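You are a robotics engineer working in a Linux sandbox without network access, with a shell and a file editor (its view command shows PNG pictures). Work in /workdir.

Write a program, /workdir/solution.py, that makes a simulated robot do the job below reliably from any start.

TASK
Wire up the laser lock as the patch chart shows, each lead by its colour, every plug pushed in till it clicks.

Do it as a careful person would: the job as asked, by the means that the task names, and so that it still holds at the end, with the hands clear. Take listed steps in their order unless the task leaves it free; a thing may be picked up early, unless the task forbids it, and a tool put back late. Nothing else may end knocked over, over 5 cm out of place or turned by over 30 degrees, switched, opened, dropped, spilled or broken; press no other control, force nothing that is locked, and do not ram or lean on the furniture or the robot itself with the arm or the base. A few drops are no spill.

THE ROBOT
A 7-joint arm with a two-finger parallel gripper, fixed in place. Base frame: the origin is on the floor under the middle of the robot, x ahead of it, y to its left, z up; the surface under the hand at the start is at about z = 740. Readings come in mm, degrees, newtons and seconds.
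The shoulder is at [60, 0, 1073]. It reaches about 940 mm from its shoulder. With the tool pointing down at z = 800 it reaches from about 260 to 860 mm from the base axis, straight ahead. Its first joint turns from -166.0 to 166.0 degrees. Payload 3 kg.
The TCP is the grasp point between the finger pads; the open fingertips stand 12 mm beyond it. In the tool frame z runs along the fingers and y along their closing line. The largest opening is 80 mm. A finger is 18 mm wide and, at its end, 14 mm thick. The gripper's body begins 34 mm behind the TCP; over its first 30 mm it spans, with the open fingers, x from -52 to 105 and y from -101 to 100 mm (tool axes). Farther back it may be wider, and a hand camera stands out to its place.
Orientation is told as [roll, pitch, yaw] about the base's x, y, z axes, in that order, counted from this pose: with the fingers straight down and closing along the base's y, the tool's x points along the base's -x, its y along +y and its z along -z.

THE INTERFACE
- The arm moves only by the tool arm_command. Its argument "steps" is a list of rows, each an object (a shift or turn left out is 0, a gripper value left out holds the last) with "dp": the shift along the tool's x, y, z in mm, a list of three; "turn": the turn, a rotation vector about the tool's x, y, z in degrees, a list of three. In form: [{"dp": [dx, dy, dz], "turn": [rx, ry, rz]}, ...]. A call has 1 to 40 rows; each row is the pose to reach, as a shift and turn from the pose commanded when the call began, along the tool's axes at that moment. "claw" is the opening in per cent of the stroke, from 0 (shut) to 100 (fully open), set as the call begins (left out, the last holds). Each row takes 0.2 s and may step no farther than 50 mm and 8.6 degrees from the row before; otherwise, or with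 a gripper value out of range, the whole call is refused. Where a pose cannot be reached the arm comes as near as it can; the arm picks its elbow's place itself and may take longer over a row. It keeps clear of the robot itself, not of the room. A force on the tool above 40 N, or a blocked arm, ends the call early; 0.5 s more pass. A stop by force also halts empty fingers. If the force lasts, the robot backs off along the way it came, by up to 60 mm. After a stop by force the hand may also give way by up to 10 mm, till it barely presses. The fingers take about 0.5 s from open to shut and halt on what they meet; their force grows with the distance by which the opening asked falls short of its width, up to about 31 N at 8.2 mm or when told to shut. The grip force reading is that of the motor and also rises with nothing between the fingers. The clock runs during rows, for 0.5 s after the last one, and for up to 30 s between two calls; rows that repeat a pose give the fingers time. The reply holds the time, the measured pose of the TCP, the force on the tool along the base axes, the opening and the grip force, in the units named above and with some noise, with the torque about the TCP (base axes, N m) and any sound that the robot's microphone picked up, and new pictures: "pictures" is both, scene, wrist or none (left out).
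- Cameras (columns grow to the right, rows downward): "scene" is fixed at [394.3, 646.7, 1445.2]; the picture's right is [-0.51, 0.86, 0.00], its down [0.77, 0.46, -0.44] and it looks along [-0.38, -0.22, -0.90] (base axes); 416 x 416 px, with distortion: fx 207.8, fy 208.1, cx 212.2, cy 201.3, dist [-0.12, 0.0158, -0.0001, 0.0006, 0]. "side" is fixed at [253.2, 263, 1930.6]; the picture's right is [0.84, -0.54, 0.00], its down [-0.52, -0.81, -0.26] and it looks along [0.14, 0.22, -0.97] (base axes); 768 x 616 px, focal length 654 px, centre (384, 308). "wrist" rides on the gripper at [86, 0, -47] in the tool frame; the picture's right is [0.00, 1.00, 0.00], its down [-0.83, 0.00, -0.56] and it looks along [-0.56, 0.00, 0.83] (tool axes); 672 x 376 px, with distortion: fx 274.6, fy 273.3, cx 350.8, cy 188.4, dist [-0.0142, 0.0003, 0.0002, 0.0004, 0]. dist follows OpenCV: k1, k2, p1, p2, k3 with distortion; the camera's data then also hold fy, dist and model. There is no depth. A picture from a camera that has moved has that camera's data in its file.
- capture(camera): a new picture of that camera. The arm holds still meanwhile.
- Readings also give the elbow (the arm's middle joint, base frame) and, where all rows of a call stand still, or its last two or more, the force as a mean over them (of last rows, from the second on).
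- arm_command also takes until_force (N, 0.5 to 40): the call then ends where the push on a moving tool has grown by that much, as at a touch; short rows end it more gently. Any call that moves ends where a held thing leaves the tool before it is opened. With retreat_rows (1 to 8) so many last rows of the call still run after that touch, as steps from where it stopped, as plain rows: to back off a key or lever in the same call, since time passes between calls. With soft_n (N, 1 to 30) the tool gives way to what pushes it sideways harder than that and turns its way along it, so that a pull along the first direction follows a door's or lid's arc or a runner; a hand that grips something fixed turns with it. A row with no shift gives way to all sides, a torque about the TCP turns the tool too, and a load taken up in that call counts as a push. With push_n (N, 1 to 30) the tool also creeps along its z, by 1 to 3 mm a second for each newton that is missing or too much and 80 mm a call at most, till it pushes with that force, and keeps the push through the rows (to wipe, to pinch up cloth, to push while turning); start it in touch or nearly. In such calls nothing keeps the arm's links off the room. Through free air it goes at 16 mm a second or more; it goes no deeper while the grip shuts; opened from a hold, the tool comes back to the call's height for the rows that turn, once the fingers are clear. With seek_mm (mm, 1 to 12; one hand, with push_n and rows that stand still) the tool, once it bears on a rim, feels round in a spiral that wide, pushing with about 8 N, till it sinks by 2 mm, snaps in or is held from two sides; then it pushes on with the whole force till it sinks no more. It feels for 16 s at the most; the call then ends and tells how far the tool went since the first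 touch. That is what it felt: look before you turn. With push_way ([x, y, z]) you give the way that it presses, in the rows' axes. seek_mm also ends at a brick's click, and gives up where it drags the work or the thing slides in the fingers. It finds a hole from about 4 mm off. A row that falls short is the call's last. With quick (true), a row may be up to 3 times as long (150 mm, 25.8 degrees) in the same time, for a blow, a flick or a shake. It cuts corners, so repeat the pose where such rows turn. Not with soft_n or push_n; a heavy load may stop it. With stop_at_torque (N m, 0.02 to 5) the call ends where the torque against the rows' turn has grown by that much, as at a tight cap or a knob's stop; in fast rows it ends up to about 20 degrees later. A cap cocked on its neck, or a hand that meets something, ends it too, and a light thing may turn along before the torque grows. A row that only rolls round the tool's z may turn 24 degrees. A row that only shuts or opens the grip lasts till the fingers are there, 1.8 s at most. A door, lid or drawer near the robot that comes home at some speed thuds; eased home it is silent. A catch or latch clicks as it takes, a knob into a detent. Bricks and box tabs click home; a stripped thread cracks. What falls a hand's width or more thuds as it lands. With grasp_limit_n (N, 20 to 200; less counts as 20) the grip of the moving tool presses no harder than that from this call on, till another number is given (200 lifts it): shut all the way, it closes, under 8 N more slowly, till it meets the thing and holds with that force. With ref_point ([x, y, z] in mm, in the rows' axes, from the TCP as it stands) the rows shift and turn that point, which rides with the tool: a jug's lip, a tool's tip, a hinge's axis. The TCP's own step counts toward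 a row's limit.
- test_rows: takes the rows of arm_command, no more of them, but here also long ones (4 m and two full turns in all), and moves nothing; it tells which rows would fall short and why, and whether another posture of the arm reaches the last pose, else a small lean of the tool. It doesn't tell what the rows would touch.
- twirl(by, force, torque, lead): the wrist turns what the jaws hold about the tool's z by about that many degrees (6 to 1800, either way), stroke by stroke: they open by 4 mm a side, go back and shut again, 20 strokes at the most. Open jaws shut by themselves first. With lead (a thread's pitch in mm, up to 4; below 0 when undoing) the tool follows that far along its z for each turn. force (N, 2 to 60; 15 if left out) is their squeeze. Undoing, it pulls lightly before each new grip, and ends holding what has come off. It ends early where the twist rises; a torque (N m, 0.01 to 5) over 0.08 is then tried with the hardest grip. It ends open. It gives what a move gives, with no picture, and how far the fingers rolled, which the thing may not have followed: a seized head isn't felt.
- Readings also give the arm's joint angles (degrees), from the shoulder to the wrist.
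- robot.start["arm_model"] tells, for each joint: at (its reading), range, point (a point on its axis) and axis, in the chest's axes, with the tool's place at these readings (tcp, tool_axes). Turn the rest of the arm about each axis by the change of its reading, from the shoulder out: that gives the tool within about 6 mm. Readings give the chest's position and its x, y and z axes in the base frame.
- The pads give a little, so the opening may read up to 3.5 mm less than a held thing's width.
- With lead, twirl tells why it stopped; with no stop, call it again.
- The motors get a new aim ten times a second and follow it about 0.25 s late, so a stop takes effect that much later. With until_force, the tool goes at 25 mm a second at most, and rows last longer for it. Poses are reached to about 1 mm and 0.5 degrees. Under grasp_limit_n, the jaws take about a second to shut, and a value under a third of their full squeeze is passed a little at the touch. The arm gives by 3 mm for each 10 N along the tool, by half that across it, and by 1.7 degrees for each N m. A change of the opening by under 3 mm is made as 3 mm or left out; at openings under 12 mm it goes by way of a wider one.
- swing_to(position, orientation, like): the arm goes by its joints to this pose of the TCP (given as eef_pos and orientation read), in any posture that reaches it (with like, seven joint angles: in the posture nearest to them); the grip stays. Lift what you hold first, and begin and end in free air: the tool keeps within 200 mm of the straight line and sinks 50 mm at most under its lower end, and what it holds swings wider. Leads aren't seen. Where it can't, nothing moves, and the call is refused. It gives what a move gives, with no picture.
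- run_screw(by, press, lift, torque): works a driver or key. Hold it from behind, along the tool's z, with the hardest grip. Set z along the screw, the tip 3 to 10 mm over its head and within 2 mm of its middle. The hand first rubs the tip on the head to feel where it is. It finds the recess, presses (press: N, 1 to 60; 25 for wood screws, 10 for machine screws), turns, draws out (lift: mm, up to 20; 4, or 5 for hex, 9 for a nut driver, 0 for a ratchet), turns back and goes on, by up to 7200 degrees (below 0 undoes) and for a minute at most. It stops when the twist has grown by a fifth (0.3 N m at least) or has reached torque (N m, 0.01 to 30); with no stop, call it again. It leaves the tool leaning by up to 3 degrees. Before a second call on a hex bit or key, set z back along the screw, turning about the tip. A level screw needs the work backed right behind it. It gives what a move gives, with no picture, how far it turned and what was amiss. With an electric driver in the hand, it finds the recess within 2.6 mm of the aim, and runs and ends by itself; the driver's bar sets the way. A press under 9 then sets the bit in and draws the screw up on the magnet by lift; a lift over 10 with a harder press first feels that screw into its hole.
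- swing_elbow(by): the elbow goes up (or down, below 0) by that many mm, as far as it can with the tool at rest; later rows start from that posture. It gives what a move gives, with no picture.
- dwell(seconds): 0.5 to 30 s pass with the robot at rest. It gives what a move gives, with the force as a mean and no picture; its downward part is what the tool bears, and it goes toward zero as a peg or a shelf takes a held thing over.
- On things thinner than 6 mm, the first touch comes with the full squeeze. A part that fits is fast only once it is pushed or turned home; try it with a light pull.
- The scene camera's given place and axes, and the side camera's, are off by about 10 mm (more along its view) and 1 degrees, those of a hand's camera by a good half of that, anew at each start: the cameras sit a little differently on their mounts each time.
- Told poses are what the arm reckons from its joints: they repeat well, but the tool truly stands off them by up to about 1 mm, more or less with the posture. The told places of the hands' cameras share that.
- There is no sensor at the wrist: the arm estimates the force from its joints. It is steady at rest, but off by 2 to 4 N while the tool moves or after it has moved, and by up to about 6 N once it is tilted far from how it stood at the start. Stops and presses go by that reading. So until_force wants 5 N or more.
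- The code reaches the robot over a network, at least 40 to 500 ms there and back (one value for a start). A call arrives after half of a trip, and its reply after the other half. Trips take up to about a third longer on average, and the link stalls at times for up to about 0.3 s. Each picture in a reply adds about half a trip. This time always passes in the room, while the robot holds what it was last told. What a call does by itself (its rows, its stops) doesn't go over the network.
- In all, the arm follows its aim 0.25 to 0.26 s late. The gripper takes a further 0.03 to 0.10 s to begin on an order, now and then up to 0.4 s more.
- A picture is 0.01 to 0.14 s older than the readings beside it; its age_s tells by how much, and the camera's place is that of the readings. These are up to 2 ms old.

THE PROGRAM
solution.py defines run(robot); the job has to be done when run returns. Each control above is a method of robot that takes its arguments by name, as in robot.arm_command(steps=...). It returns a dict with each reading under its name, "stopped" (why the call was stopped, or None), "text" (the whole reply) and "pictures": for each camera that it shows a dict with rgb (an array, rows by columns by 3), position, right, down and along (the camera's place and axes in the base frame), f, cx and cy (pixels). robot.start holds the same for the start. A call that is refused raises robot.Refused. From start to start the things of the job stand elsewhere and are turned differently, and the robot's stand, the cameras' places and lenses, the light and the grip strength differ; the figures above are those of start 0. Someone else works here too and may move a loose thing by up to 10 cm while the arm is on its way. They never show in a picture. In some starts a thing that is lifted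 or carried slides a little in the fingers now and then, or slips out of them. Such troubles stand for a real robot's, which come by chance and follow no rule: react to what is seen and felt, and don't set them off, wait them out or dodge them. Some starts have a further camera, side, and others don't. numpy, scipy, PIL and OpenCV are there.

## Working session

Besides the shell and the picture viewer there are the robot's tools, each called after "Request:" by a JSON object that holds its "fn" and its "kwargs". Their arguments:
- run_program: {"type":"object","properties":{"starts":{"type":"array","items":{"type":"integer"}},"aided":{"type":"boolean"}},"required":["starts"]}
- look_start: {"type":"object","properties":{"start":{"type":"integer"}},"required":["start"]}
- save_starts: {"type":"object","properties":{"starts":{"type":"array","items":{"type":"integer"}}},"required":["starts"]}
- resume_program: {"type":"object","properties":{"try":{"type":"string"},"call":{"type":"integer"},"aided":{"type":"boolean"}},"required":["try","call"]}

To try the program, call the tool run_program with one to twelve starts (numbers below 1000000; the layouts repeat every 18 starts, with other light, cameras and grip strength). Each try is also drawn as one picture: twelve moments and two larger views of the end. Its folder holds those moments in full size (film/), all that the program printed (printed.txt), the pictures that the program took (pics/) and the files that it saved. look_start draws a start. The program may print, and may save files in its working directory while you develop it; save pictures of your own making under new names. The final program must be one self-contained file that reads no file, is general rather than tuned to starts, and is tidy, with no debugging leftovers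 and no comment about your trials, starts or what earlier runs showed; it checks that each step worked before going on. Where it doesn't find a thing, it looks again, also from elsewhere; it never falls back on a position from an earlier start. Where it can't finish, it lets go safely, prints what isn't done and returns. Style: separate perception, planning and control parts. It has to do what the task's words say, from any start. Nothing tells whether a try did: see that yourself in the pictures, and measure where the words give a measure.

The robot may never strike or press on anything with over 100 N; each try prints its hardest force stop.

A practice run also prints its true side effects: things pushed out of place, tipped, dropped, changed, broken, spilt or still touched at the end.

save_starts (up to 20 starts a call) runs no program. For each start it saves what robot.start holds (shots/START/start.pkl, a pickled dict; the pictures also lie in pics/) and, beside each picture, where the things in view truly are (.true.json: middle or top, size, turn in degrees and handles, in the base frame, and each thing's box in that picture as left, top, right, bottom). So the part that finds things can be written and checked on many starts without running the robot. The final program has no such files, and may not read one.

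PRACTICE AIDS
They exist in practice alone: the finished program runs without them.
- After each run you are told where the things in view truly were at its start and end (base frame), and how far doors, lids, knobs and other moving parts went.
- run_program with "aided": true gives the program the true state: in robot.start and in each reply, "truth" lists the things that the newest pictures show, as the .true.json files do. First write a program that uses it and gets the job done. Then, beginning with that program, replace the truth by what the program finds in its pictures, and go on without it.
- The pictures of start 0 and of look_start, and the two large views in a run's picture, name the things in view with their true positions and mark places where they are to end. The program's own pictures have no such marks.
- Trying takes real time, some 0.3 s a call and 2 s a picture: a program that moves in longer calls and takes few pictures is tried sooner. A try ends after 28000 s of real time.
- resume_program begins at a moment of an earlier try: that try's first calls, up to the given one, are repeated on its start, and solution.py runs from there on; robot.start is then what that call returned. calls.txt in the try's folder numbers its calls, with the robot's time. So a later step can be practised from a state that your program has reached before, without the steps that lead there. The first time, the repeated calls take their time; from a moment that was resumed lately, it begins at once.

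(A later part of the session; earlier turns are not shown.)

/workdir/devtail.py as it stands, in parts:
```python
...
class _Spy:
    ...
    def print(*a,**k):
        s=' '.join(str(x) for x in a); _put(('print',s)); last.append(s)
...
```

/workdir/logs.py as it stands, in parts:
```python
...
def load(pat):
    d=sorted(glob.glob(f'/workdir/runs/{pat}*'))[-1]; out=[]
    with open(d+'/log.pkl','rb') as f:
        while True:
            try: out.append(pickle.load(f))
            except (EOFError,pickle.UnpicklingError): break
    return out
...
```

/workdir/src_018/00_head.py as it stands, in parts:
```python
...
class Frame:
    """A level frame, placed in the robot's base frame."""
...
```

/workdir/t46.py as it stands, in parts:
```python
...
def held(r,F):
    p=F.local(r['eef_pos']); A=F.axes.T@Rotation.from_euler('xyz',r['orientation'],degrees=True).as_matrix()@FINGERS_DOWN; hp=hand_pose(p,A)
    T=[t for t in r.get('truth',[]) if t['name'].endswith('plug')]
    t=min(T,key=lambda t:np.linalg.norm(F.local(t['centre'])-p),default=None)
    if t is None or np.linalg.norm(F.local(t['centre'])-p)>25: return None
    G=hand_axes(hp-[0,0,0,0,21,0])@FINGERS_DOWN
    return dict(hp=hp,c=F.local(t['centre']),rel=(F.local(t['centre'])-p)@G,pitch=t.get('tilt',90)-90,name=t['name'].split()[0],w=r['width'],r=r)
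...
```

```bash
cd /workdir && cat > t50.py <<'EOF'
# changes of the held plug in the fingers between calls (truth), and losses
from t46 import *
tot=0
for d in [d for pat in sys.argv[1:] for d in sorted(glob.glob(f'runs/{pat}*'))]:
    L=load(d[5:]); c=[e[2] for e in L if e[0]=='note' and e[1]=='cal']
    if not c: continue
    F=Frame(*c[0][:2]); prev=None; out=[]; T=0
    for e in L:
        if e[0]!='call' or 'eef_pos' not in e[4]: continue
        r=e[4]; h=held(r,F) if 9<r['width']<13.6 else None
        if prev is not None and 9<prev[4]['width']<13.6 and 'claw' not in e[3]:
            T+=r['time_s']-prev[4]['time_s']
            if r['width']<9: out.append(f"LOST@{e[1]}({r['time_s']:.0f}s,{'push' if e[3].get('until_force') or prev[3].get('until_force') else 'carry'})")
            elif h and ph and not e[3].get('until_force') and not prev[3].get('until_force'):
                dp=(h['pitch']-h['hp'][4])-(ph['pitch']-ph['hp'][4]); dr=h['rel']-ph['rel']
                if abs(dp)>3.5 or np.linalg.norm(dr)>2.4: out.append(f"{e[1]}:{dp:+.0f}°,{dr[0]:+.0f},{dr[2]:+.0f}")
        prev=e; ph=h
    print(d[5:],f'held {T:.0f}s',' '.join(out))
EOF
python3 t50.py 019 018 016 014
```

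```text
019_start161 held 486s 59:+0°,+2,+1 87:+0°,-1,-0 106:-0°,+2,-1 111:+0°,-1,+0 121:+1°,-1,+0
019_start162 held 488s 57:+9°,+0,+0 88:+4°,-0,+0 97:+4°,+1,-0 LOST@181(555s,carry)
019_start164 held 437s LOST@170(512s,carry)
019_start165 held 492s 
019_start174 held 421s 161:+4°,-1,+1 LOST@163(517s,carry)
019_start175 held 509s 
018_start161 held 274s 63:+1°,+3,-0 290:-0°,-2,-1 418:+0°,-2,-0
018_start162 held 268s 103:-8°,+0,+0
018_start163 held 293s 
018_start164 held 271s 
018_start165 held 296s 
018_start166 held 296s 
018_start167 held 398s 121:+0°,+2,+1
018_start168 held 360s 292:-1°,+0,-3 513:+4°,+0,-0
018_start169 held 270s 
018_start173 held 348s LOST@115(242s,push) 155:+3°,+3,-0
018_start174 held 353s LOST@305(693s,push)
018_start175 held 286s 
016_start149 held 647s 106:+4°,+1,-1 278:+35°,-0,-0 280:-30°,+1,-1 408:+4°,+0,-0 528:+4°,+0,+0
016_start150 held 625s 43:+4°,-0,-1
016_start151 held 584s 
016_start152 held 316s 
016_start153 held 307s 
016_start154 held 270s 
016_start155 held 239s 
016_start156 held 343s 201:+30°,+1,-0 203:-30°,-0,+1
016_start157 held 547s 124:+4°,+1,+0
016_start158 held 333s 143:+4°,+0,-1 353:+30°,-0,+0 355:-30°,-0,+1 463:+4°,+0,-1 496:+2°,+0,-4
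016_start159 held 307s 
016_start160 held 292s 265:-2°,-0,-3
014_start144 held 267s LOST@310(686s,carry)
014_start145 held 317s 401:+2°,+2,-2
014_start146 held 302s 197:+1°,+2,-0
014_start147 held 340s 
014_start148 held 269s 
```

```bash
cd /workdir && ls && wc -l src/*.py && cat src/00_head.py src/10_camera.py
```

```text
base.py
build.sh
cl.py
common.py
core.py
corr0.npy
cs.py
data.py
devtail.py
e50.py
e51.py
ed.py
exp_lay.py
exp_tail.py
frames.pkl
geo.py
kin.py
logs.py
mont.py
o37.txt
old_core.py
pics
pl.py
pushes016.pkl
runs
shots
solution.py
src
src_014
src_016
src_017
src_018
start0
t1.py
t10.py
t11.py
t12.py
t13.py
t14.py
t15.py
t16.py
t17.py
t18.py
t19.py
t2.py
t20.py
t21.py
t22.py
t23.py
t24.py
t24b.py
t25.py
t26.py
t27.py
t28.py
t29.py
t3.py
t30.py
t31.py
t32.py
t33.py
t34.py
t35.py
t36.py
t37.py
t38.py
t39.py
t4.py
t40.py
t41.py
t42.py
t43.py
t44.py
t45.py
t46.py
t47.py
t48.py
t49.py
t5.py
t50.py
t6.py
t7.py
t8.py
t9.py
top.py
v
vw.py
  127 src/00_head.py
  212 src/10_camera.py
  229 src/20_plugs.py
  173 src/30_kin.py
  422 src/40_plan.py
  132 src/50_arm.py
  408 src/60_job.py
 1703 total
"""Wire up the laser lock: eight coloured leads into the sixteen sockets of two boxes.

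Apart from the first search for the boxes, everything is reckoned in the bench frame:
u runs along the front panels from the first socket, v runs into the panels and h is the
height over the table, all in mm.  A hand pose is [u, v, h, yaw, tilt, roll]: yaw is the
heading of the hand (90 faces the panels) and tilt leans the fingers toward that heading.
"""
import re
from collections import namedtuple
from functools import lru_cache, partial
from itertools import islice, product

import cv2
import numpy as np
from scipy import fft
from scipy.optimize import least_squares
from scipy.spatial import KDTree
from scipy.spatial.transform import Rotation

# ======================================================================================
# The job and the shapes of its parts
# ======================================================================================

SOCKETS = {                                     # name: place along the panels
    "DETECTOR OUT": 0, "DETECTOR MON": 40, "SCOPE X": 93, "SCOPE Y": 133,
    "MIXER SIG": 186, "MIXER MON": 226, "MIXER REF": 266, "MIXER ERR": 306,
    "CLOCK REF": 390, "CLOCK MOD": 430, "SERVO IN": 483, "SERVO FAST": 523,
    "SERVO SLOW": 563, "LASER MOD": 616, "LASER CUR": 656, "LASER PZT": 696}
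CHART = {
    "red": ("DETECTOR OUT", "MIXER SIG"), "yellow": ("DETECTOR MON", "SCOPE X"),
    "green": ("MIXER MON", "SCOPE Y"), "white": ("CLOCK REF", "MIXER REF"),
    "blue": ("MIXER ERR", "SERVO IN"), "purple": ("CLOCK MOD", "LASER MOD"),
    "orange": ("SERVO FAST", "LASER CUR"), "black": ("SERVO SLOW", "LASER PZT")}
COLOURS = list(CHART)
PAIRS = {colour: [list(SOCKETS).index(name) for name in names] for colour, names in CHART.items()}
SOCKET_U = np.array(list(SOCKETS.values()), float)
SOCKET_H = 39.9
BOXES = np.array([[-36, -2, 0], [732, 134, 105]], float)    # corners of both boxes together
SHOULDER_H = 333                                # the robot's foot is about level with the table

# A plug's axis is measured from the line between its coloured body and its metal sleeve.
PLUG_R = 6.5
BOOT, BODY = (-24, -16, 2.5, 3.5), (-16, 0, PLUG_R, PLUG_R)     # from, to, radius, radius
SLEEVE, PIN = (0, 12, 5.6, 5.6), (12, 22, 2.4, 2.4)
SEATED = 12.5                                   # that line's distance from the panel when home


# ======================================================================================
# Geometry
# ======================================================================================

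UP = np.array([0.0, 0.0, 1.0])
FINGERS_DOWN = np.diag([-1.0, 1.0, -1.0])


def heading(yaw, pitch=0.0):
    """Unit vector with this yaw and pitch in degrees."""
    a, b = np.radians([yaw, pitch])
    return np.array([np.cos(a) * np.cos(b), np.sin(a) * np.cos(b), np.sin(b)])


def bearing(vector):
    return np.degrees(np.arctan2(vector[1], vector[0]))


def near_angle(angle, reference):
    """The same angle, within half a turn of the reference."""
    return reference + (angle - reference + 180) % 360 - 180


def hand_axes(pose):
    """Tool axes (as columns) of one hand pose or of many."""
    angles = np.asarray(pose)[..., 3:] * [1, -1, 1]
    return Rotation.from_euler("ZYX", angles, degrees=True).as_matrix() @ FINGERS_DOWN


def hand_pose(position, axes, yaw=90.0):
    """The pose with these tool axes whose yaw is nearest to the given one."""
    z, y, x = Rotation.from_matrix(axes @ FINGERS_DOWN).as_euler("ZYX", degrees=True)
    return np.array([*position, near_angle(z, yaw), -y, x])


def shifted(pose, by):
    return np.r_[pose[:3] + by, pose[3:]]


def at_height(pose, h):
    return np.r_[pose[:2], h, pose[3:]]


def spread(corners, step=40.0, turn=7.0, ramp=1):
    """Poses along a polyline at most a step and a turn apart, easing in and out over `ramp` of them."""
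    corners = np.asarray(corners, float)
    legs = np.diff(corners, axis=0)
    cost = np.maximum(np.linalg.norm(legs[:, :3], axis=1) / step, np.linalg.norm(legs[:, 3:], axis=1) / turn)
    marks = np.r_[0, np.cumsum(cost + 1e-6)]
    n = int(np.ceil(marks[-1])) + ramp - 1
    speed = np.minimum(np.minimum(np.arange(n) + 1, n - np.arange(n)), ramp)
    done = np.cumsum(speed) / speed.sum() * marks[-1]
    return np.stack([np.interp(done, marks, column) for column in corners.T], axis=1)


def box_distance(points, box):
    """Signed distance from points to an upright box given by two corners."""
    out = np.maximum(box[0] - points, points - box[1])
    return np.linalg.norm(np.maximum(out, 0), axis=-1) + np.minimum(out.max(axis=-1), 0)


def orthonormal(matrix):
    u, _, vt = np.linalg.svd(matrix)
    return u @ vt


class Frame:
    """A level frame, placed in the robot's base frame."""

    def __init__(self, origin=(0, 0, 0), yaw=0.0):
        self.origin, self.yaw = np.array(origin, float), yaw
        self.axes = Rotation.from_euler("z", yaw, degrees=True).as_matrix()

    def local(self, points):
        return (np.asarray(points) - self.origin) @ self.axes

    def base(self, points):
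        return np.asarray(points) @ self.axes.T + self.origin


# ======================================================================================
# Perception: cameras and boxes
# ======================================================================================

class View:
    """A picture with its camera's place in a frame; `mount` corrects that place in the camera's axes."""

    def __init__(self, picture, frame, mount=np.zeros(6)):
        told = frame.axes.T @ orthonormal(np.array([picture[k] for k in ("right", "down", "along")]).T)
        self.rgb = picture["rgb"]
        self.eye = frame.local(picture["position"]) + told @ mount[:3]
        self.axes = told @ Rotation.from_rotvec(mount[3:], degrees=True).as_matrix()
        self.lens = np.array([[picture["f"], 0, picture["cx"]],
                              [0, picture.get("fy", picture["f"]), picture["cy"]], [0, 0, 1]])
        self.dist = np.array(picture.get("dist", np.zeros(5)), float)

    def project(self, points):
        """Pixels of points; those far outside the view come out negative."""
        q = (np.asarray(points, float) - self.eye) @ self.axes
        depth = np.maximum(q[..., 2], 1e-3)
        x, y = q[..., 0] / depth, q[..., 1] / depth
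        k1, k2, p1, p2, k3 = self.dist
        r2 = x * x + y * y
        gain = 1 + r2 * (k1 + r2 * (k2 + r2 * k3))
        pixels = np.stack([x * gain + 2 * p1 * x * y + p2 * (r2 + 2 * x * x),
                           y * gain + p1 * (r2 + 2 * y * y) + 2 * p2 * x * y], axis=-1)
        return np.where(r2[..., None] < 5, pixels * self.lens.diagonal()[:2] + self.lens[:2, 2], -100.0)

    def shows(self, points, margin=0):
        pixels = self.project(points)
        return ((pixels >= margin) & (pixels < np.array(self.rgb.shape[1::-1]) - 1 - margin)).all(axis=-1)

    def rays(self, pixels):
        flat = cv2.undistortPoints(np.reshape(pixels, (-1, 1, 2)).astype(float), self.lens, self.dist)[:, 0]
        return np.c_[flat, np.ones(len(flat))] @ self.axes.T

    def at_level(self, pixels, h):
        """The points at height h that these pixels show."""
        rays = self.rays(pixels)
        return self.eye + rays * ((h - self.eye[2]) / np.minimum(rays[:, 2], -1e-3))[:, None]

    def sample(self, points, image=None):
        """The picture (or an image of its size) at a grid of points."""
        pixels = self.project(points).astype(np.float32)
        return cv2.remap(self.rgb if image is None else image, pixels, None, cv2.INTER_LINEAR)


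def grid(corner, across, down, columns, rows):
    x, y = np.meshgrid(np.arange(columns), np.arange(rows))
    return np.asarray(corner, float) + x[..., None] * np.asarray(across) + y[..., None] * np.asarray(down)


def blur(image, sigma):
    return cv2.GaussianBlur(image, (0, 0), sigma)


def detail(image, mask, sigma):
    """An image less its local mean within a mask."""
    return (image - blur(image * mask, sigma) / (blur(mask, sigma) + 1e-6)) * mask


def lid_pattern():
    """Light and dark of the boxes' tops at 1 mm a pixel, with its middle at u = 348, v = 66."""
    pattern, mask = np.zeros((2, 180, 820), np.float32)

    def paint(image, u0, u1, v0, v1, shade):
        image[int(v0 + 24):int(v1 + 24), int(u0 + 62):int(u1 + 62)] = shade

    paint(mask, -33, 729, 2, 131, 1)
    paint(pattern, 343, 353, 0, 133, -0.8)                          # gap between the boxes
    for box in (0, 390):
        paint(pattern, box - 26, box + 332, 6, 34, 0.25)            # white strip
        paint(pattern, box - 26, box + 332, 34, 57, -0.55)          # blue strip
        for vent in range(box + 21, box + 301, 20):
            paint(pattern, vent, vent + 4, 76, 120, -0.8)
    for u in SOCKET_U:                                              # lettering
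        paint(pattern, u - 15, u + 15, 15, 26, -0.1)
    for u, width in ((20, 78), (113, 72), (246, 68), (410, 74), (523, 74), (656, 70)):
        paint(pattern, u - width / 2, u + width / 2, 38, 53, -0.1)
    pattern = detail(blur(pattern, 2.5), mask, 16)
    return pattern / np.sqrt((pattern ** 2).sum() * mask.sum())


def guess_benches(views, table_z):
    """Rough bench frames with their scores, the best first, from the boxes' tops in views of the base frame."""
    size, cell, half = 560, 4.0, 110
    corner = np.array([200 - size * cell / 2, -size * cell / 2, table_z + BOXES[1, 2]])
    points = grid(corner, [cell / 2, 0, 0], [0, cell / 2, 0], 2 * size, 2 * size)
    spectra = []
    for view in views:
        top, seen = (cv2.resize(image.astype(np.float32), (size, size), interpolation=cv2.INTER_AREA)
                     for image in (view.sample(points)[..., :2].mean(axis=2), view.shows(points)))
        top = detail(np.log(top + 12), (seen > 0.99).astype(np.float32), 4)
        spectra.append(fft.rfft2(top / np.sqrt(blur(top * top, 8) + 0.05 ** 2)))
    pattern, found = lid_pattern(), []
    for yaw in np.arange(-180, 180, 1.5):
        turn = Frame(yaw=yaw).axes
        warp = np.c_[turn[:2, :2].T * cell, [410, 90] - turn[:2, :2].T @ [half * cell, half * cell]]
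        kernel = cv2.warpAffine(pattern, warp, (2 * half + 1,) * 2, flags=cv2.INTER_LINEAR | cv2.WARP_INVERSE_MAP)
        kernel = np.conj(fft.rfft2(kernel * cell ** 2, (size, size)))
        for spectrum in spectra:
            match = fft.irfft2(spectrum * kernel, (size, size))
            row, column = np.unravel_index(match.argmax(), match.shape)
            middle = corner[:2] + ((np.array([column, row]) + half) % size + 0.25) * cell
            found.append((match.max(), Frame(np.r_[middle, table_z] - turn @ [348, 66, 0], yaw)))
    guesses = []
    for score, frame in sorted(found, key=lambda item: -item[0]):
        u, v, _ = frame.local([0, 0, 0])
        in_reach = -250 < u < 950 and -900 < v < -350
        if in_reach and all(abs(near_angle(frame.yaw - other.yaw, 0)) > 8 for _, other in guesses):
            guesses.append((score, frame))
    return guesses[:2]


def socket_holes(view, band):
    """Pixels of the dark round holes that the panels show within `band` mm of the sockets' height."""
    cell, reach = 0.5, 16
    points = grid([-70, 0, SOCKET_H + band + 9], [cell, 0, 0], [0, 0, -cell], 1680, int((2 * band + 18) / cell))
    grey = blur(view.sample(points).astype(np.float32).mean(axis=2), 1)
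    y, x = np.mgrid[-reach:reach + 1, -reach:reach + 1] * cell
    r = np.hypot(x, y)
    hole, rim = r < 2.8, (r > 4.3) & (r < 7.5)
    score = cv2.filter2D(np.log(grey + 5), -1, (rim / rim.sum() - hole / hole.sum()).astype(np.float32))
    peaks = (score == cv2.dilate(score, np.ones((31, 31)))) & (score > 0.45)
    found = []
    for row, column in np.argwhere(peaks[reach:-reach, reach:-reach]):
        patch = grey[row:row + 2 * reach + 1, column:column + 2 * reach + 1]
        dark, light = patch[r < 1.5].mean(), np.median(patch[(r > 4) & (r < 5.5)])
        if patch[(r > 5) & (r < 8)].min() < max(0.45 * light, 0.7 * dark + 0.3 * light) or dark > 0.7 * light:
            continue
        weight = np.clip(((dark + light) / 2 - patch) / (light - dark) * 2 + 0.5, 0, 1) * (r < 5)
        offset = np.array([(weight * x).sum(), 0, -(weight * y).sum()]) / weight.sum()
        found.append(points[row + reach, column + reach] + offset)
    return view.project(np.reshape(found, (-1, 3)))


def match_socket_row(pictures, frame):
    """A calibration that roughly puts the sockets on the holes in these pictures, or None if there is none nearby."""
    holes = [(picture, socket_holes(View(picture, frame), 42)) for picture in pictures]
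    best, least = None, 7.0
    for depth, yaw in product(np.arange(-24, 25, 3), np.arange(-4, 4.1, 0.5)):
        mount = np.array([0, 0, depth, 0, 0, 0], float)
        spots = np.vstack([View(picture, frame, mount).at_level(pixels, SOCKET_H)[:, :2]
                           for picture, pixels in holes if len(pixels)] + [np.zeros((0, 2))])
        row = SOCKET_U[:, None] * heading(yaw)[:2]
        shifts = (spots[:, None] - row).reshape(-1, 2)
        for shift in shifts[np.linalg.norm(shifts + row[8] - [SOCKET_U[8], 0], axis=1) < 55]:
            miss = np.linalg.norm(spots[:, None] - shift - row, axis=2).min(axis=1)
            votes = np.exp(-(miss / 5) ** 2).sum()
            if votes > least:
                best, least = Calibration(Frame(frame.base([*shift, 0]), frame.yaw + yaw), mount), votes
    return best


class Calibration:
    """The bench frame, the sockets' places and the hand camera's mount, fitted to pictures of the sockets."""

    SPREAD = np.array([6, 6, 10, 0.7, 0.7, 0.7, 30, 30, 2, 3, 4, 4, 1])

    def __init__(self, frame, mount):
        self.first_frame, self.pictures = frame, []
        self.values, self.sightings = np.r_[mount, np.zeros(7)], []
        self.mount, self.frame, self.sockets = self._unpack(self.values)

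    def _unpack(self, values):
        """Mount (6), shift and turn of the frame (4), shift and turn of the second box (3)."""
        frame = Frame(self.first_frame.base(values[6:9]), self.first_frame.yaw + values[9])
        sockets = np.c_[SOCKET_U, np.zeros(16), np.full(16, SOCKET_H)]
        sockets[8:, 0] += values[10]
        sockets[8:, 1] += values[11] + np.radians(values[12]) * (SOCKET_U[8:] - SOCKET_U[8:].mean())
        return values[:6], frame, sockets

    def _sight(self, picture):
        view = self.view(picture)
        pixels = socket_holes(view, 9)
        if not len(pixels):
            return picture, np.zeros(0, int), np.zeros((0, 2))
        rays = view.rays(pixels)
        miss = np.abs((view.eye[0] - rays[:, 0] * view.eye[1] / rays[:, 1])[:, None] - self.sockets[:, 0])
        near = miss.min(axis=1) < 10
        return picture, miss.argmin(axis=1)[near], pixels[near]

    def _errors(self, values):
        mount, frame, sockets = self._unpack(values)
        return np.concatenate([(View(picture, frame, mount).project(sockets[which]) - pixels).ravel()
                               for picture, which, pixels in self.sightings] + [0.3 * values / self.SPREAD])

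    def _solve(self):
        self.values = least_squares(self._errors, self.values, loss="soft_l1", f_scale=0.3, x_scale=self.SPREAD).x
        self.mount, self.frame, self.sockets = self._unpack(self.values)

    def add(self, pictures):
        self.pictures += pictures
        self.sightings += [self._sight(picture) for picture in pictures]
        self._solve()

    def finish(self):
        """Find the holes anew with the fitted values; tell whether the fit is sound."""
        self.sightings = [self._sight(picture) for picture in self.pictures]
        self._solve()
        errors = np.abs(self._errors(self.values)[:-13])
        return len(errors) > 70 and np.percentile(errors, 75) < 0.8

    def view(self, picture):
        return View(picture, self.frame, self.mount)

    def open_sockets(self, picture):
        """The sockets whose holes a picture shows."""
        _, which, pixels = self._sight(picture)
        return set(which[np.linalg.norm(self.view(picture).project(self.sockets[which]) - pixels, axis=1) < 4].tolist())
```

```bash
cd /workdir && cat src/40_plan.py
```

```text
# ======================================================================================
# Planning: grasps, carries and rakes
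# ======================================================================================

# The hand holds a plug leaning forward, so that its body clears the boxes when the plug goes in,
# and with the very tips of its fingers, so that they can pass over cords that lie beside the plug.
GRIP_TILT, GRIP_BACK, GRIP_RISE = 21.0, 10.5, 10.4      # the TCP lies behind and over the plug's origin
GRIP_OPENING = 21.0
HANG_H = 410.0                                          # at this height the far plug hangs free
DROOP = 53.0                                            # how far behind the TCP the cord then hangs
MIN_EASE = 5.0
RAKE_SCATTER = grid([-40, -22], [20, 0], [0, 11], 5, 5).reshape(-1, 2)  # where a plug ends, about its aim
LAY_SCATTER = grid([-30, -56], [15, 0], [0, 12], 5, 8).reshape(-1, 2)

ARCH = 4                                                # so many poses of a second plug's path lead up to its top

# A carry without a socket only lays its lead down in a better place; from the table it takes the plug backward.
# One with a second posture changes to that at the top of its arch.
Carry = namedtuple("Carry", "plug socket grasp path posture cost far_plug second_posture", defaults=[None])
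Rake = namedtuple("Rake", "plug on_cord opening start stroke posture cost roomy")


def fingertip_drop(tilt):
    """How far the fingers' lowest edge lies under the TCP."""
    return 12 * np.cos(np.radians(tilt)) + 9 * np.sin(np.radians(tilt))


def grip_pose(at, yaw, pitch=0.0):
    """The hand's pose when it holds a plug that lies so."""
    position = at - GRIP_BACK * heading(yaw, pitch) + GRIP_RISE * heading(yaw, pitch + 90)
    return np.array([*position, yaw, GRIP_TILT + pitch, 0])


def socket_pose(socket, lean, roll, short=0.0, rise=0.0, dip=0.0):
    """The hand's pose, rolled about the plug, when that is `short` mm from home.

    The plug is taken to sit `rise` mm low in the fingers and to dip by so many degrees.
    """
    pose = grip_pose(np.array([0, -SEATED - short, 0.6 + rise]), 90.0, dip) + [0, 0, 0, 0, lean, 0]
    turn = Rotation.from_euler("y", roll, degrees=True).as_matrix()
    return hand_pose(socket + turn @ pose[:3], turn @ hand_axes(pose))


def hover_poses(grasp):
    """Two poses over a grasp from which the hand camera sees the plug well."""
    return [at_height(shifted(grasp, -20 * heading(grasp[3])), 140), at_height(grasp, 58)]


def colour_of(socket):
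    return next(colour for colour, pair in PAIRS.items() if socket in pair)


def other_socket(socket):
    return sum(PAIRS[colour_of(socket)]) - socket


def under_loop(points, colour, margin=35):
    """Whether the loop that a lead makes between its sockets comes to lie over these points."""
    low, high = sorted(SOCKET_U[PAIRS[colour]])
    return (np.abs(points[..., 0] - (low + high) / 2) < (high - low) / 2 + margin) \
        & (points[..., 1] > 0.28 * (high - low) - 182 - margin / 3)


class Planner:
    """Chooses the next move from the plugs and cords that lie on the table and the sockets that are filled."""

    def __init__(self, kinematics, sockets):
        self.kinematics, self.sockets = kinematics, sockets
        leans, self.rolls = zip(*map(self._attitude, sockets))
        self.leans = {colour: max(leans[socket] for socket in pair) for colour, pair in PAIRS.items()}
        self.plugs, self.cords, self.filled = [], {}, set()
        self.setbacks = []                      # what was tried, on which colour, and where
        self.barred = []                        # a path's first pose, and a pose that the arm can't reach from there

    # ---- what is known

    def note_setback(self, what, plug):
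        self.setbacks.append((what, plug.colour, plug.at))

    def forget_setbacks(self):
        self.setbacks, self.barred = [], []

    def _setbacks(self, what, plug, within=30):
        return sum(kind == what and colour == plug.colour and np.linalg.norm(at - plug.at) < within
                   for kind, colour, at in self.setbacks)

    def filled_of(self, colour):
        return [socket for socket in PAIRS[colour] if socket in self.filled]

    def _covered(self, points, margin=35):
        """Whether any of these points lies under a finished lead."""
        return any(under_loop(points, colour, margin).any() for colour in COLOURS if len(self.filled_of(colour)) == 2)

    def _to_other_cords(self, points, colour):
        return np.min([tree.query(points[..., :2])[0] for other, tree in self.cords.items() if other != colour], axis=0)

    def _obstacles(self, plug, filled):
        """All other plugs as balls, with the first stretch of cord of those that are in."""
        balls = [plug_balls(other.at, other.yaw, other.pitch) for other in self.plugs
                 if other.colour != plug.colour or np.linalg.norm(other.at - plug.at) > 25]
        for socket in self.sockets[sorted(filled)]:
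            balls += [plug_balls(seated_plug(socket), 90), [[*(socket - [0, 42, 1]), 2]]]
        return np.vstack(balls + [np.zeros((0, 4))])

    def _crowding(self, spot, colour, scatter=LAY_SCATTER):
        """How much a plug that is aimed at this spot stands to be hemmed in or to reach the table's edge."""
        spots = spot[:2] + scatter
        others = np.array([other.at[:2] for other in self.plugs if other.colour != colour] + [[np.inf, 0]])
        by_plug = np.linalg.norm((spots[:, None] - others) / [55, 32], axis=2).min(axis=1) < 1
        return np.mean(6 * by_plug + 3 * (self._to_other_cords(spots, colour) < 14)
                       + 8 * (spots[:, 1] < -242) + 5 * (spots[:, 1] > -125))

    # ---- poses and paths

    def _attitude(self, socket):
        """The least further tilt, and roll toward the shoulder, with which the arm reaches a socket."""
        attitudes = np.array([[0, 0], [2, 3], [4, 6], [6, 8], [7, 10]]) * [1, np.sign(self.kinematics.shoulder[0] - socket[0])]
        eases = [self.kinematics.best_posture([socket_pose(socket, *attitude, short) for short in (40, -8)])[1]
                 for attitude in attitudes]
        return attitudes[np.argmax(np.minimum(eases, 12))]

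    def at_socket(self, socket, short=0.0, rise=0.0, dip=0.0):
        return socket_pose(self.sockets[socket], self.leans[colour_of(socket)], self.rolls[socket], short, rise, dip)

    def entry_path(self, socket):
        """From over the cords in front of a socket to just before it."""
        before = self.at_socket(socket, 18)
        return [shifted(before, [0, -22, 38]), shifted(before, [0, -3, 14]), before]

    def grasp(self, plug, filled=None, backward=False):
        """The pose that takes this plug without touching anything else, or None."""
        balls = self._obstacles(plug, self.filled if filled is None else filled)
        body = plug.at - np.outer([0, 8, 16], heading(plug.yaw))
        lowest = 4.5 if self._to_other_cords(body, plug.colour).min() < 14 else 1.5
        if backward:
            plug = plug._replace(at=plug.at - 14.5 * heading(plug.yaw, plug.pitch), yaw=plug.yaw + 180, pitch=-plug.pitch)
        yaw = self.kinematics.wrist_yaw(plug.yaw, plug.at)
        wound = yaw < self.kinematics.azimuth(plug.at) - 85             # the last joint is near its stop
        for twist in (12, 6, 0) if wound else (0, -6, 6, -12, 12):
            pose = grip_pose(plug.at, yaw, plug.pitch)
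            pose[3:5] += twist, self.leans[plug.colour]
            pose[2] = max(pose[2], fingertip_drop(pose[4]) + lowest)
            if room_to_boxes(pose[None, :3], hand_axes([pose]), GRIP_OPENING) > 4 and all(
                    room_to_balls(shifted(pose, rise * UP), GRIP_OPENING, balls) > 0.5 for rise in (0, 15, 30)):
                return pose
        return None

    def _feasible(self, start, path, opening=13, room=2.5):
        """The posture for coming down to a start and going on along a path, and a cost for its lack of ease."""
        poses = spread([start, *path], 20)
        barred = any(np.linalg.norm(first[:3] - start[:3]) < 20 and (np.abs(poses - pose) < 35).all(axis=1).any()
                     for first, pose in self.barred)
        if barred or room_to_boxes(poses[:, :3], hand_axes(poses), opening) < room:
            return None, np.inf
        posture, ease = self.kinematics.best_posture([*hover_poses(start), start, *path])
        return (posture, max(0, 15 - ease) / 8) if ease > MIN_EASE else (None, np.inf)

    def _lifting(self, grasp, onward=-100):
        """Raise a lead till it hangs, going `onward` along the hand's heading, and end where the arm moves easily."""
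        spot = grasp[:2] + onward * heading(grasp[3])[:2]
        out = np.array([spot[0], np.clip(spot[1], -205, -170)]) - self.kinematics.shoulder[:2]
        out *= np.clip(np.linalg.norm(out), 400, 660) / np.linalg.norm(out)
        return [shifted(grasp, 25 * UP), np.array([*(self.kinematics.shoulder[:2] + out), HANG_H, grasp[3], 6, 0])]

    def _laying(self, landing, end, yaw):
        """Set a hanging lead's far plug down at the landing and draw the lead out toward an end pose."""
        line = np.r_[end[:2] - landing[:2], 0]
        length = np.linalg.norm(line)
        held = max(yaw, self.kinematics.azimuth(landing) - 75)          # the last joint turns little farther
        aside = DROOP * (heading(held) - heading(yaw))
        stages = ((DROOP, HANG_H, 0, 6), (DROOP, 355, 0, 6), (110, 335, 0, 6), (180, 300, 0, 6),
                  (255, 250, 0, 8), (300, 190, 0.3, 10), (length, 135, 0.85, 15))
        return [np.array([*(landing + line * min(1, along / length) + aside * (1 - turned))[:2], h,
                          held + turned * (end[3] - held), tilt, 0]) for along, h, turned, tilt in stages]

    def second_path(self, grasp, socket):
        """An arch over the plug that is in, which keeps the cord off the table till its loop is set down."""
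        fixed, target = self.sockets[other_socket(socket)], self.sockets[socket]
        out = grasp[:2] - fixed[:2]
        top = 50 + np.sqrt(np.clip(225 ** 2 - (target[0] - fixed[0]) ** 2, 0, 170 ** 2))
        return [shifted(grasp, 25 * UP),
                np.array([fixed[0] + 0.72 * out[0], min(0.8 * out[1], -135), 150, grasp[3], 12, 0]),
                np.array([fixed[0] + 0.3 * out[0], -130, 230, (grasp[3] + 90) / 2, 8, 0]),
                np.array([target[0], -120, top, 90, 10, 0]),
                np.array([target[0], -105, 115, 90, 15, 0]), *self.entry_path(socket)]

    # ---- carries

    def _arch(self, plug, grasp, socket):
        """The carry of a lead's second plug from a grasp to a socket, or None."""
        path = self.second_path(grasp, socket)
        posture, cost = self._feasible(grasp, path)
        if posture is not None:
            return Carry(plug, socket, grasp, path, posture, cost, None)
        posture, cost = self._feasible(grasp, path[:ARCH])
        if posture is not None:
            top = self.kinematics.follow(posture[None], spread([*hover_poses(grasp), *path[:ARCH]], 50, 10))[0][0]
            second, ease = self.kinematics.best_posture(path[ARCH - 1:], top)
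            between = self.kinematics.follow(np.linspace(top, second, 8), np.tile(path[ARCH - 1], (2, 1)))[1]
            if min(ease, between.min()) > MIN_EASE:
                return Carry(plug, socket, grasp, path, posture, cost + 1, None, second)
        return None

    def _landings(self, colour):
        """Ways to lay a lead out from one of its sockets: cost, socket, landing and far plug, cheapest first."""
        ways = []
        for socket, side, lane in product(PAIRS[colour], (-1, 1), (160, 175, 190, 205)):
            landing = self.sockets[socket] * [1, 0, 0] + [side * np.sqrt(350 ** 2 - lane ** 2), -lane, 0]
            spot = landing + [-side * 30, 15, PLUG_R]
            if -195 < landing[0] < 880:
                far = Plug(colour, spot, self.kinematics.wrist_yaw(90 - side * 105, spot), 0.0, 1.0)
                grasps = [grip_pose(spot + [0, -10, 0], far.yaw), grip_pose(spot + [-side * 20, -35, 0], far.yaw - side * 15)]
                usual, astray = (self._arch(far, grasp, other_socket(socket)) for grasp in grasps)
                crossed = side * (other_socket(socket) - socket) < 0
                cost = (usual.cost if usual else 20) + (astray.cost if astray else 2.5) + 1.2 * crossed + self._crowding(spot, colour)
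                ways.append((cost + abs(lane - 182) / 80 + 2 * self._setbacks("landing", far), socket, landing, far))
        return sorted(ways, key=lambda way: way[0])

    def first_carry(self, plug, grasp):
        """The best way to put a loose lead's plug in, with the far plug left easy to take, or None."""
        trapped = self._covered(self.cords[plug.colour].data, 0)      # then the lead is drawn out rather than peeled up
        best = None
        for cost, socket, landing, far in self._landings(plug.colour):
            entry = self.entry_path(socket)
            laying = self._laying(landing, entry[0], near_angle(bearing(entry[0][:2] - landing[:2]), 90))
            for extra, onward in ((0, 40), (1, -100)) if trapped else ((0, -100),):
                if best is None or cost + extra < best.cost:
                    path = self._lifting(grasp, onward) + laying + entry
                    posture, strain = self._feasible(grasp, path)
                    if posture is not None and (best is None or cost + extra + strain < best.cost):
                        best = Carry(plug, socket, grasp, path, posture, cost + extra + strain, far)
        return best

    def second_carry(self, plug):
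        """The way to put a half-plugged lead's loose plug in, or None."""
        socket, = set(PAIRS[plug.colour]) - self.filled
        grasp = self.grasp(plug)
        return None if grasp is None or self._setbacks("grasp", plug) > 1 else self._arch(plug, grasp, socket)

    def relay(self, socket, aside):
        """The way to lay a half-plugged lead anew from its socket, or to lay it aside; or None."""
        plug = Plug(colour_of(socket), seated_plug(self.sockets[socket]), 90.0, 0.0, 1.0)
        drawn = self.at_socket(socket, 22, -0.6)
        failed = self._setbacks("landing", plug, np.inf)
        carry = None if aside or failed % 3 == 0 < failed else self.first_carry(plug, drawn)
        return carry or next(self.lay_downs(plug, drawn), None)

    def unplugging(self, socket):
        """The way to lay a finished lead's plug down in front of its socket."""
        plug = Plug(colour_of(socket), seated_plug(self.sockets[socket]), 90.0, 0.0, 1.0)
        drawn = self.at_socket(socket, 22, -0.6)
        path = [shifted(drawn, [0, -40, 15]), at_height(shifted(drawn, [0, -60, 0]), 36)]
        return Carry(plug, None, drawn, path, self.kinematics.best_posture([*hover_poses(drawn), drawn, *path])[0], 0.0, None)

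    # ---- moves that make a lead easier to take

    def lay_downs(self, plug, grasp, backward=False):
        """Ways to lay a lead out in the open, cheapest first.

        They leave the held plug easy to take, or the other one if it is held backward.
        """
        ways = []
        for u, lane, onward in product(range(-130, 830, 70), (150, 170, 190), (1,) if backward else (-1, 1)):
            far, near = np.array([[u, -lane, PLUG_R], [u + 320 * onward, -lane - 10, PLUG_R]])
            if -160 < near[0] < 850:
                costs = [self._crowding(far, plug.colour), self._crowding(near, plug.colour, RAKE_SCATTER)]
                ways.append((np.dot(costs, [1, 0.3] if backward else [0.3, 1]), far, near, onward))
        for cost, far, near, onward in sorted(ways, key=lambda way: way[0])[:30]:
            yaw = 180.0 if backward else 90.0 - 90 * onward
            end = grip_pose(near + 4 * UP, yaw) + [0, 0, 0, 0, self.leans[plug.colour], 0]
            path = self._lifting(grasp, 100 if backward else -100) + self._laying(far - [30 * onward, 0, 0], end, yaw)
            path.append(shifted(end, 15 * UP))
            posture, strain = self._feasible(grasp, path + [end])
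            again = grip_pose(far, 190) if backward else end
            if posture is not None and self._feasible(again, self._lifting(again))[0] is not None:
                yield Carry(plug, None, grasp, path, posture, cost + strain, Plug(plug.colour, far, 90.0 + 90 * onward, 0.0, 1.0))

    def turn_about(self, plug):
        """For a plug that can only be taken backward: lay its lead out so that its other plug is easy to take."""
        grasp = self.grasp(plug, backward=True)
        if grasp is None or self._setbacks("grasp", plug) > 1 or self._setbacks("turn", plug, np.inf) > 2 \
                or self._feasible(grasp, self._lifting(grasp, 100))[0] is None:
            return None
        carry = next(self.lay_downs(plug, grasp, backward=True), None)
        return carry and carry._replace(cost=3 + carry.cost + 5 * self._covered(plug.at))

    def _hooks(self, plug, clearance):
        """Ways to set a fingertip down between the panel and a plug, cheapest first: cost, opening and pose."""
        balls = self._obstacles(plug, self.filled)
        along = heading(plug.yaw)
        across = heading(near_angle(2 * (plug.yaw + 90), 180) / 2)      # square to the plug, toward the panel
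        ways = sorted((abs(turn) / 60 + (opening > 0) * 0.5 + (tilt - 20) / 20 + cost, turn, tilt, opening, edge, front, gap)
                      for turn in (0, -10, 10, -20, 20, -35, 35, -50, 50, -70, 70, -90, 90) for tilt in (20, 26, 30)
                      for opening, edge in ((0, (-14, 14)), (78, (39, 53)), (78, (-53, -39)))
                      for cost, front, gap in ((0, -17, 6), (0.4, -17, 4), (1, -17, 2), (1, 0, 9), (2, 10, 9)))
        for cost, turn, tilt, opening, edge, front, gap in ways:
            pose = np.array([0, 0, 0, bearing(across) + turn, tilt, 0])
            tip = np.array([[x, y, 12] for x in (-9, 9) for y in edge]) @ hand_axes(pose).T
            pose[:3] = plug.at + (front - (tip @ along).max()) * along + (gap - (tip @ across).min()) * across
            pose[2] = fingertip_drop(tilt) + clearance
            if (pose[3] > self.kinematics.azimuth(pose) - 100 and room_to_boxes(pose[None, :3], hand_axes([pose]), opening) > 0
                    and all(room_to_balls(shifted(pose, rise * UP), opening, balls) > 0 for rise in (0, 15, 30))):
                yield cost, opening, pose

    def _strokes(self, plug):
        """Shifts that bring a plug into the open, cheapest first, with their costs."""
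        others = np.array([other.at for other in self.plugs if other.colour != plug.colour]).reshape(-1, 3)
        strokes = []
        for lane, slant in product((135, 160, 185, 205), (-0.3, 0, 0.3)):
            shift = (lane + plug.at[1]) * np.array([slant, -1, 0])
            swept = plug.at - 20 * heading(plug.yaw) + np.linspace(0.1, 1, 12)[:, None] * shift
            if shift[1] < -30 and -200 < plug.at[0] + shift[0] < 880 and not self._covered(swept, 25):
                hit = np.exp(-np.sum(((others[:, None] - swept)[..., :2] / [45, 20]) ** 2, axis=2)).max(axis=1).sum()
                ploughed = np.mean(self._to_other_cords(swept, plug.colour) < 8)
                strokes.append((2 * hit + 4 * ploughed + self._crowding(plug.at + shift, plug.colour, RAKE_SCATTER) + abs(slant)
                                + abs(lane - 175) / 50, shift))
        checked = []
        for cost, shift in sorted(strokes, key=lambda stroke: stroke[0])[:5]:
            spot = plug.at + shift
            grasp = grip_pose(spot, self.kinematics.wrist_yaw(bearing(heading(plug.yaw) - [0, 0.5, 0]), spot))
            checked.append((cost + min(4, self._feasible(grasp, self._lifting(grasp))[1]), shift))
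        return sorted(checked, key=lambda stroke: stroke[0])

    def _catches(self, plug):
        """Places along the cord behind a plug, each given as if a plug lay there."""
        cord, spot = self.cords[plug.colour], plug.at[:2] - 24 * heading(plug.yaw)[:2]
        for reach in (55, 90, 125, 160):
            ring = cord.data[np.abs(np.linalg.norm(cord.data - plug.at[:2], axis=1) - reach) < 2]
            if len(ring):
                stretch = cord.data[cord.query_ball_point(ring[np.linalg.norm(ring - spot, axis=1).argmin()], 14)]
                ahead, spot = spot - stretch.mean(axis=0), stretch.mean(axis=0)
                along = np.linalg.svd(stretch - spot, full_matrices=False)[2][0]
                yaw = bearing(along * np.sign(along @ ahead))
                yield plug._replace(at=np.r_[spot, PLUG_R] + 26 * heading(yaw), yaw=yaw)

    def rake(self, plug, catch=None):
        """The best stroke that draws a plug into the open, by its boot or by a catch on its cord, or None."""
        on_cord, hooked = catch is not None, catch or plug
        tries = self._setbacks("rake", plug)
        if abs(heading(hooked.yaw)[0]) < 0.45 or tries > 2 + 2 * on_cord or self._setbacks("rake", plug, np.inf) > 7:
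            return None
        strokes, clearance = self._strokes(hooked)[:2], 0.4 if on_cord else 3
        for cost, opening, start in islice(self._hooks(hooked, clearance), 30 if strokes else 0):
            level = np.r_[start[:2], fingertip_drop(15) + clearance, start[3], 15, 0]
            for stroke_cost, shift in strokes:
                stroke = [shifted(level, shift * min(1, 45 / -shift[1])), shifted(level, shift)]
                posture, strain = self._feasible(start, stroke + [at_height(stroke[1], 100)], opening, -0.5)
                if posture is not None:
                    total = cost + stroke_cost + strain + 2 * tries + on_cord * (2 + np.linalg.norm(hooked.at - plug.at) / 60)
                    return Rake(plug, on_cord, opening, start, stroke, posture, total, cost < 1.3 and not on_cord)
        return None

    def in_the_way(self):
        """The fewest finished leads that have to come out again to uncover an end of a loose one."""
        done = [colour for colour in COLOURS if len(self.filled_of(colour)) == 2]
        places = [plug.at - 10 * heading(plug.yaw) for plug in self.plugs]
        places = places or [tree.data for colour, tree in self.cords.items() if colour not in done]
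        covers = [[colour for colour in done if under_loop(place, colour, 45).any()] for place in places]
        return min(filter(None, covers), key=len, default=[])

    # ---- the order of the leads

    def _takeable(self, colour):
        """The plugs of a loose lead that the hand can take and lift, with their grasps."""
        grasps = [(plug, self.grasp(plug)) for plug in self.plugs if plug.colour == colour and self._setbacks("grasp", plug) < 2]
        return [(plug, grasp) for plug, grasp in grasps
                if grasp is not None and self._feasible(grasp, self._lifting(grasp))[0] is not None]

    def _rakes(self, colour):
        return list(filter(None, (self.rake(plug) for plug in self.plugs if plug.colour == colour)))

    def _helper(self, colour, rakes):
        """The cheapest move that makes a lead easier to take, or None."""
        ends = [plug for plug in self.plugs if plug.colour == colour]
        moves = rakes + list(filter(None, map(self.turn_about, ends)))
        if not moves:
            moves = list(filter(None, (self.rake(plug, catch) for plug in ends for catch in self._catches(plug))))
        return min(moves, key=lambda move: move.cost, default=None)

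    def next_move(self):
        """The next move with the loose leads: a Carry, a Rake or None.

        The leads are taken from the table's edge inward, which clears the ground for the far plugs,
        except that none may be shut in under the loop of an earlier one.
        """
        loose = [colour for colour in COLOURS if not self.filled_of(colour) and any(p.colour == colour for p in self.plugs)]
        ends = {colour: [plug for plug in self.plugs if plug.colour == colour] for colour in loose}
        takeable, rakes = {colour: self._takeable(colour) for colour in loose}, lru_cache(self._rakes)
        helper = lru_cache(lambda colour: self._helper(colour, rakes(colour)))

        def shut_in(colour, by):
            """Whether a loop would cover a plug of a lead and leave it no other that is easy to get at."""
            def free(plug):
                return not self._covered(plug.at) and not under_loop(plug.at - 10 * heading(plug.yaw), by, 45)
            return (any(under_loop(plug.at - 10 * heading(plug.yaw), by, 45) and not self._covered(plug.at, 10)
                        for plug in ends[colour])
                    and not any(free(plug) and self.grasp(plug, self.filled | set(PAIRS[by])) is not None
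                                for plug, _ in takeable[colour])
                    and not any(free(rake.plug) and rake.roomy for rake in rakes(colour)))

        victims = {by: [colour for colour in loose if colour != by and shut_in(colour, by)] for by in loose}
        order = sorted((np.mean([plug.at[1] + 230 for plug in ends[colour]]) / 20
                        + 3 * self._setbacks("landing", ends[colour][0], np.inf)
                        + sum(12 if takeable[victim] else 4 for victim in victims[colour]), colour) for colour in loose)
        best, least = None, np.inf
        for rank, colour in order:
            if rank > least:
                break
            carries = [self.first_carry(plug, grasp) for plug, grasp in takeable[colour]]
            options = [(carry.cost + 2 * self._setbacks("grasp", carry.plug) + 3 * (1 - carry.plug.quality)
                        + 8 * self._covered(carry.plug.at), carry) for carry in carries if carry is not None]
            if all(self._covered(carry.plug.at) for _, carry in options) and helper(colour) is not None:
                options.append((4 + helper(colour).cost, helper(colour)))
            for cost, move in options:
                if rank + cost < least:
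                    best, least = move, rank + cost
        if isinstance(best, Carry) and best.socket is not None:
            rescues = [helper(colour) for colour in victims[best.plug.colour]]
            return min((move for move in rescues if move is not None), key=lambda move: move.cost, default=best)
        return best
```

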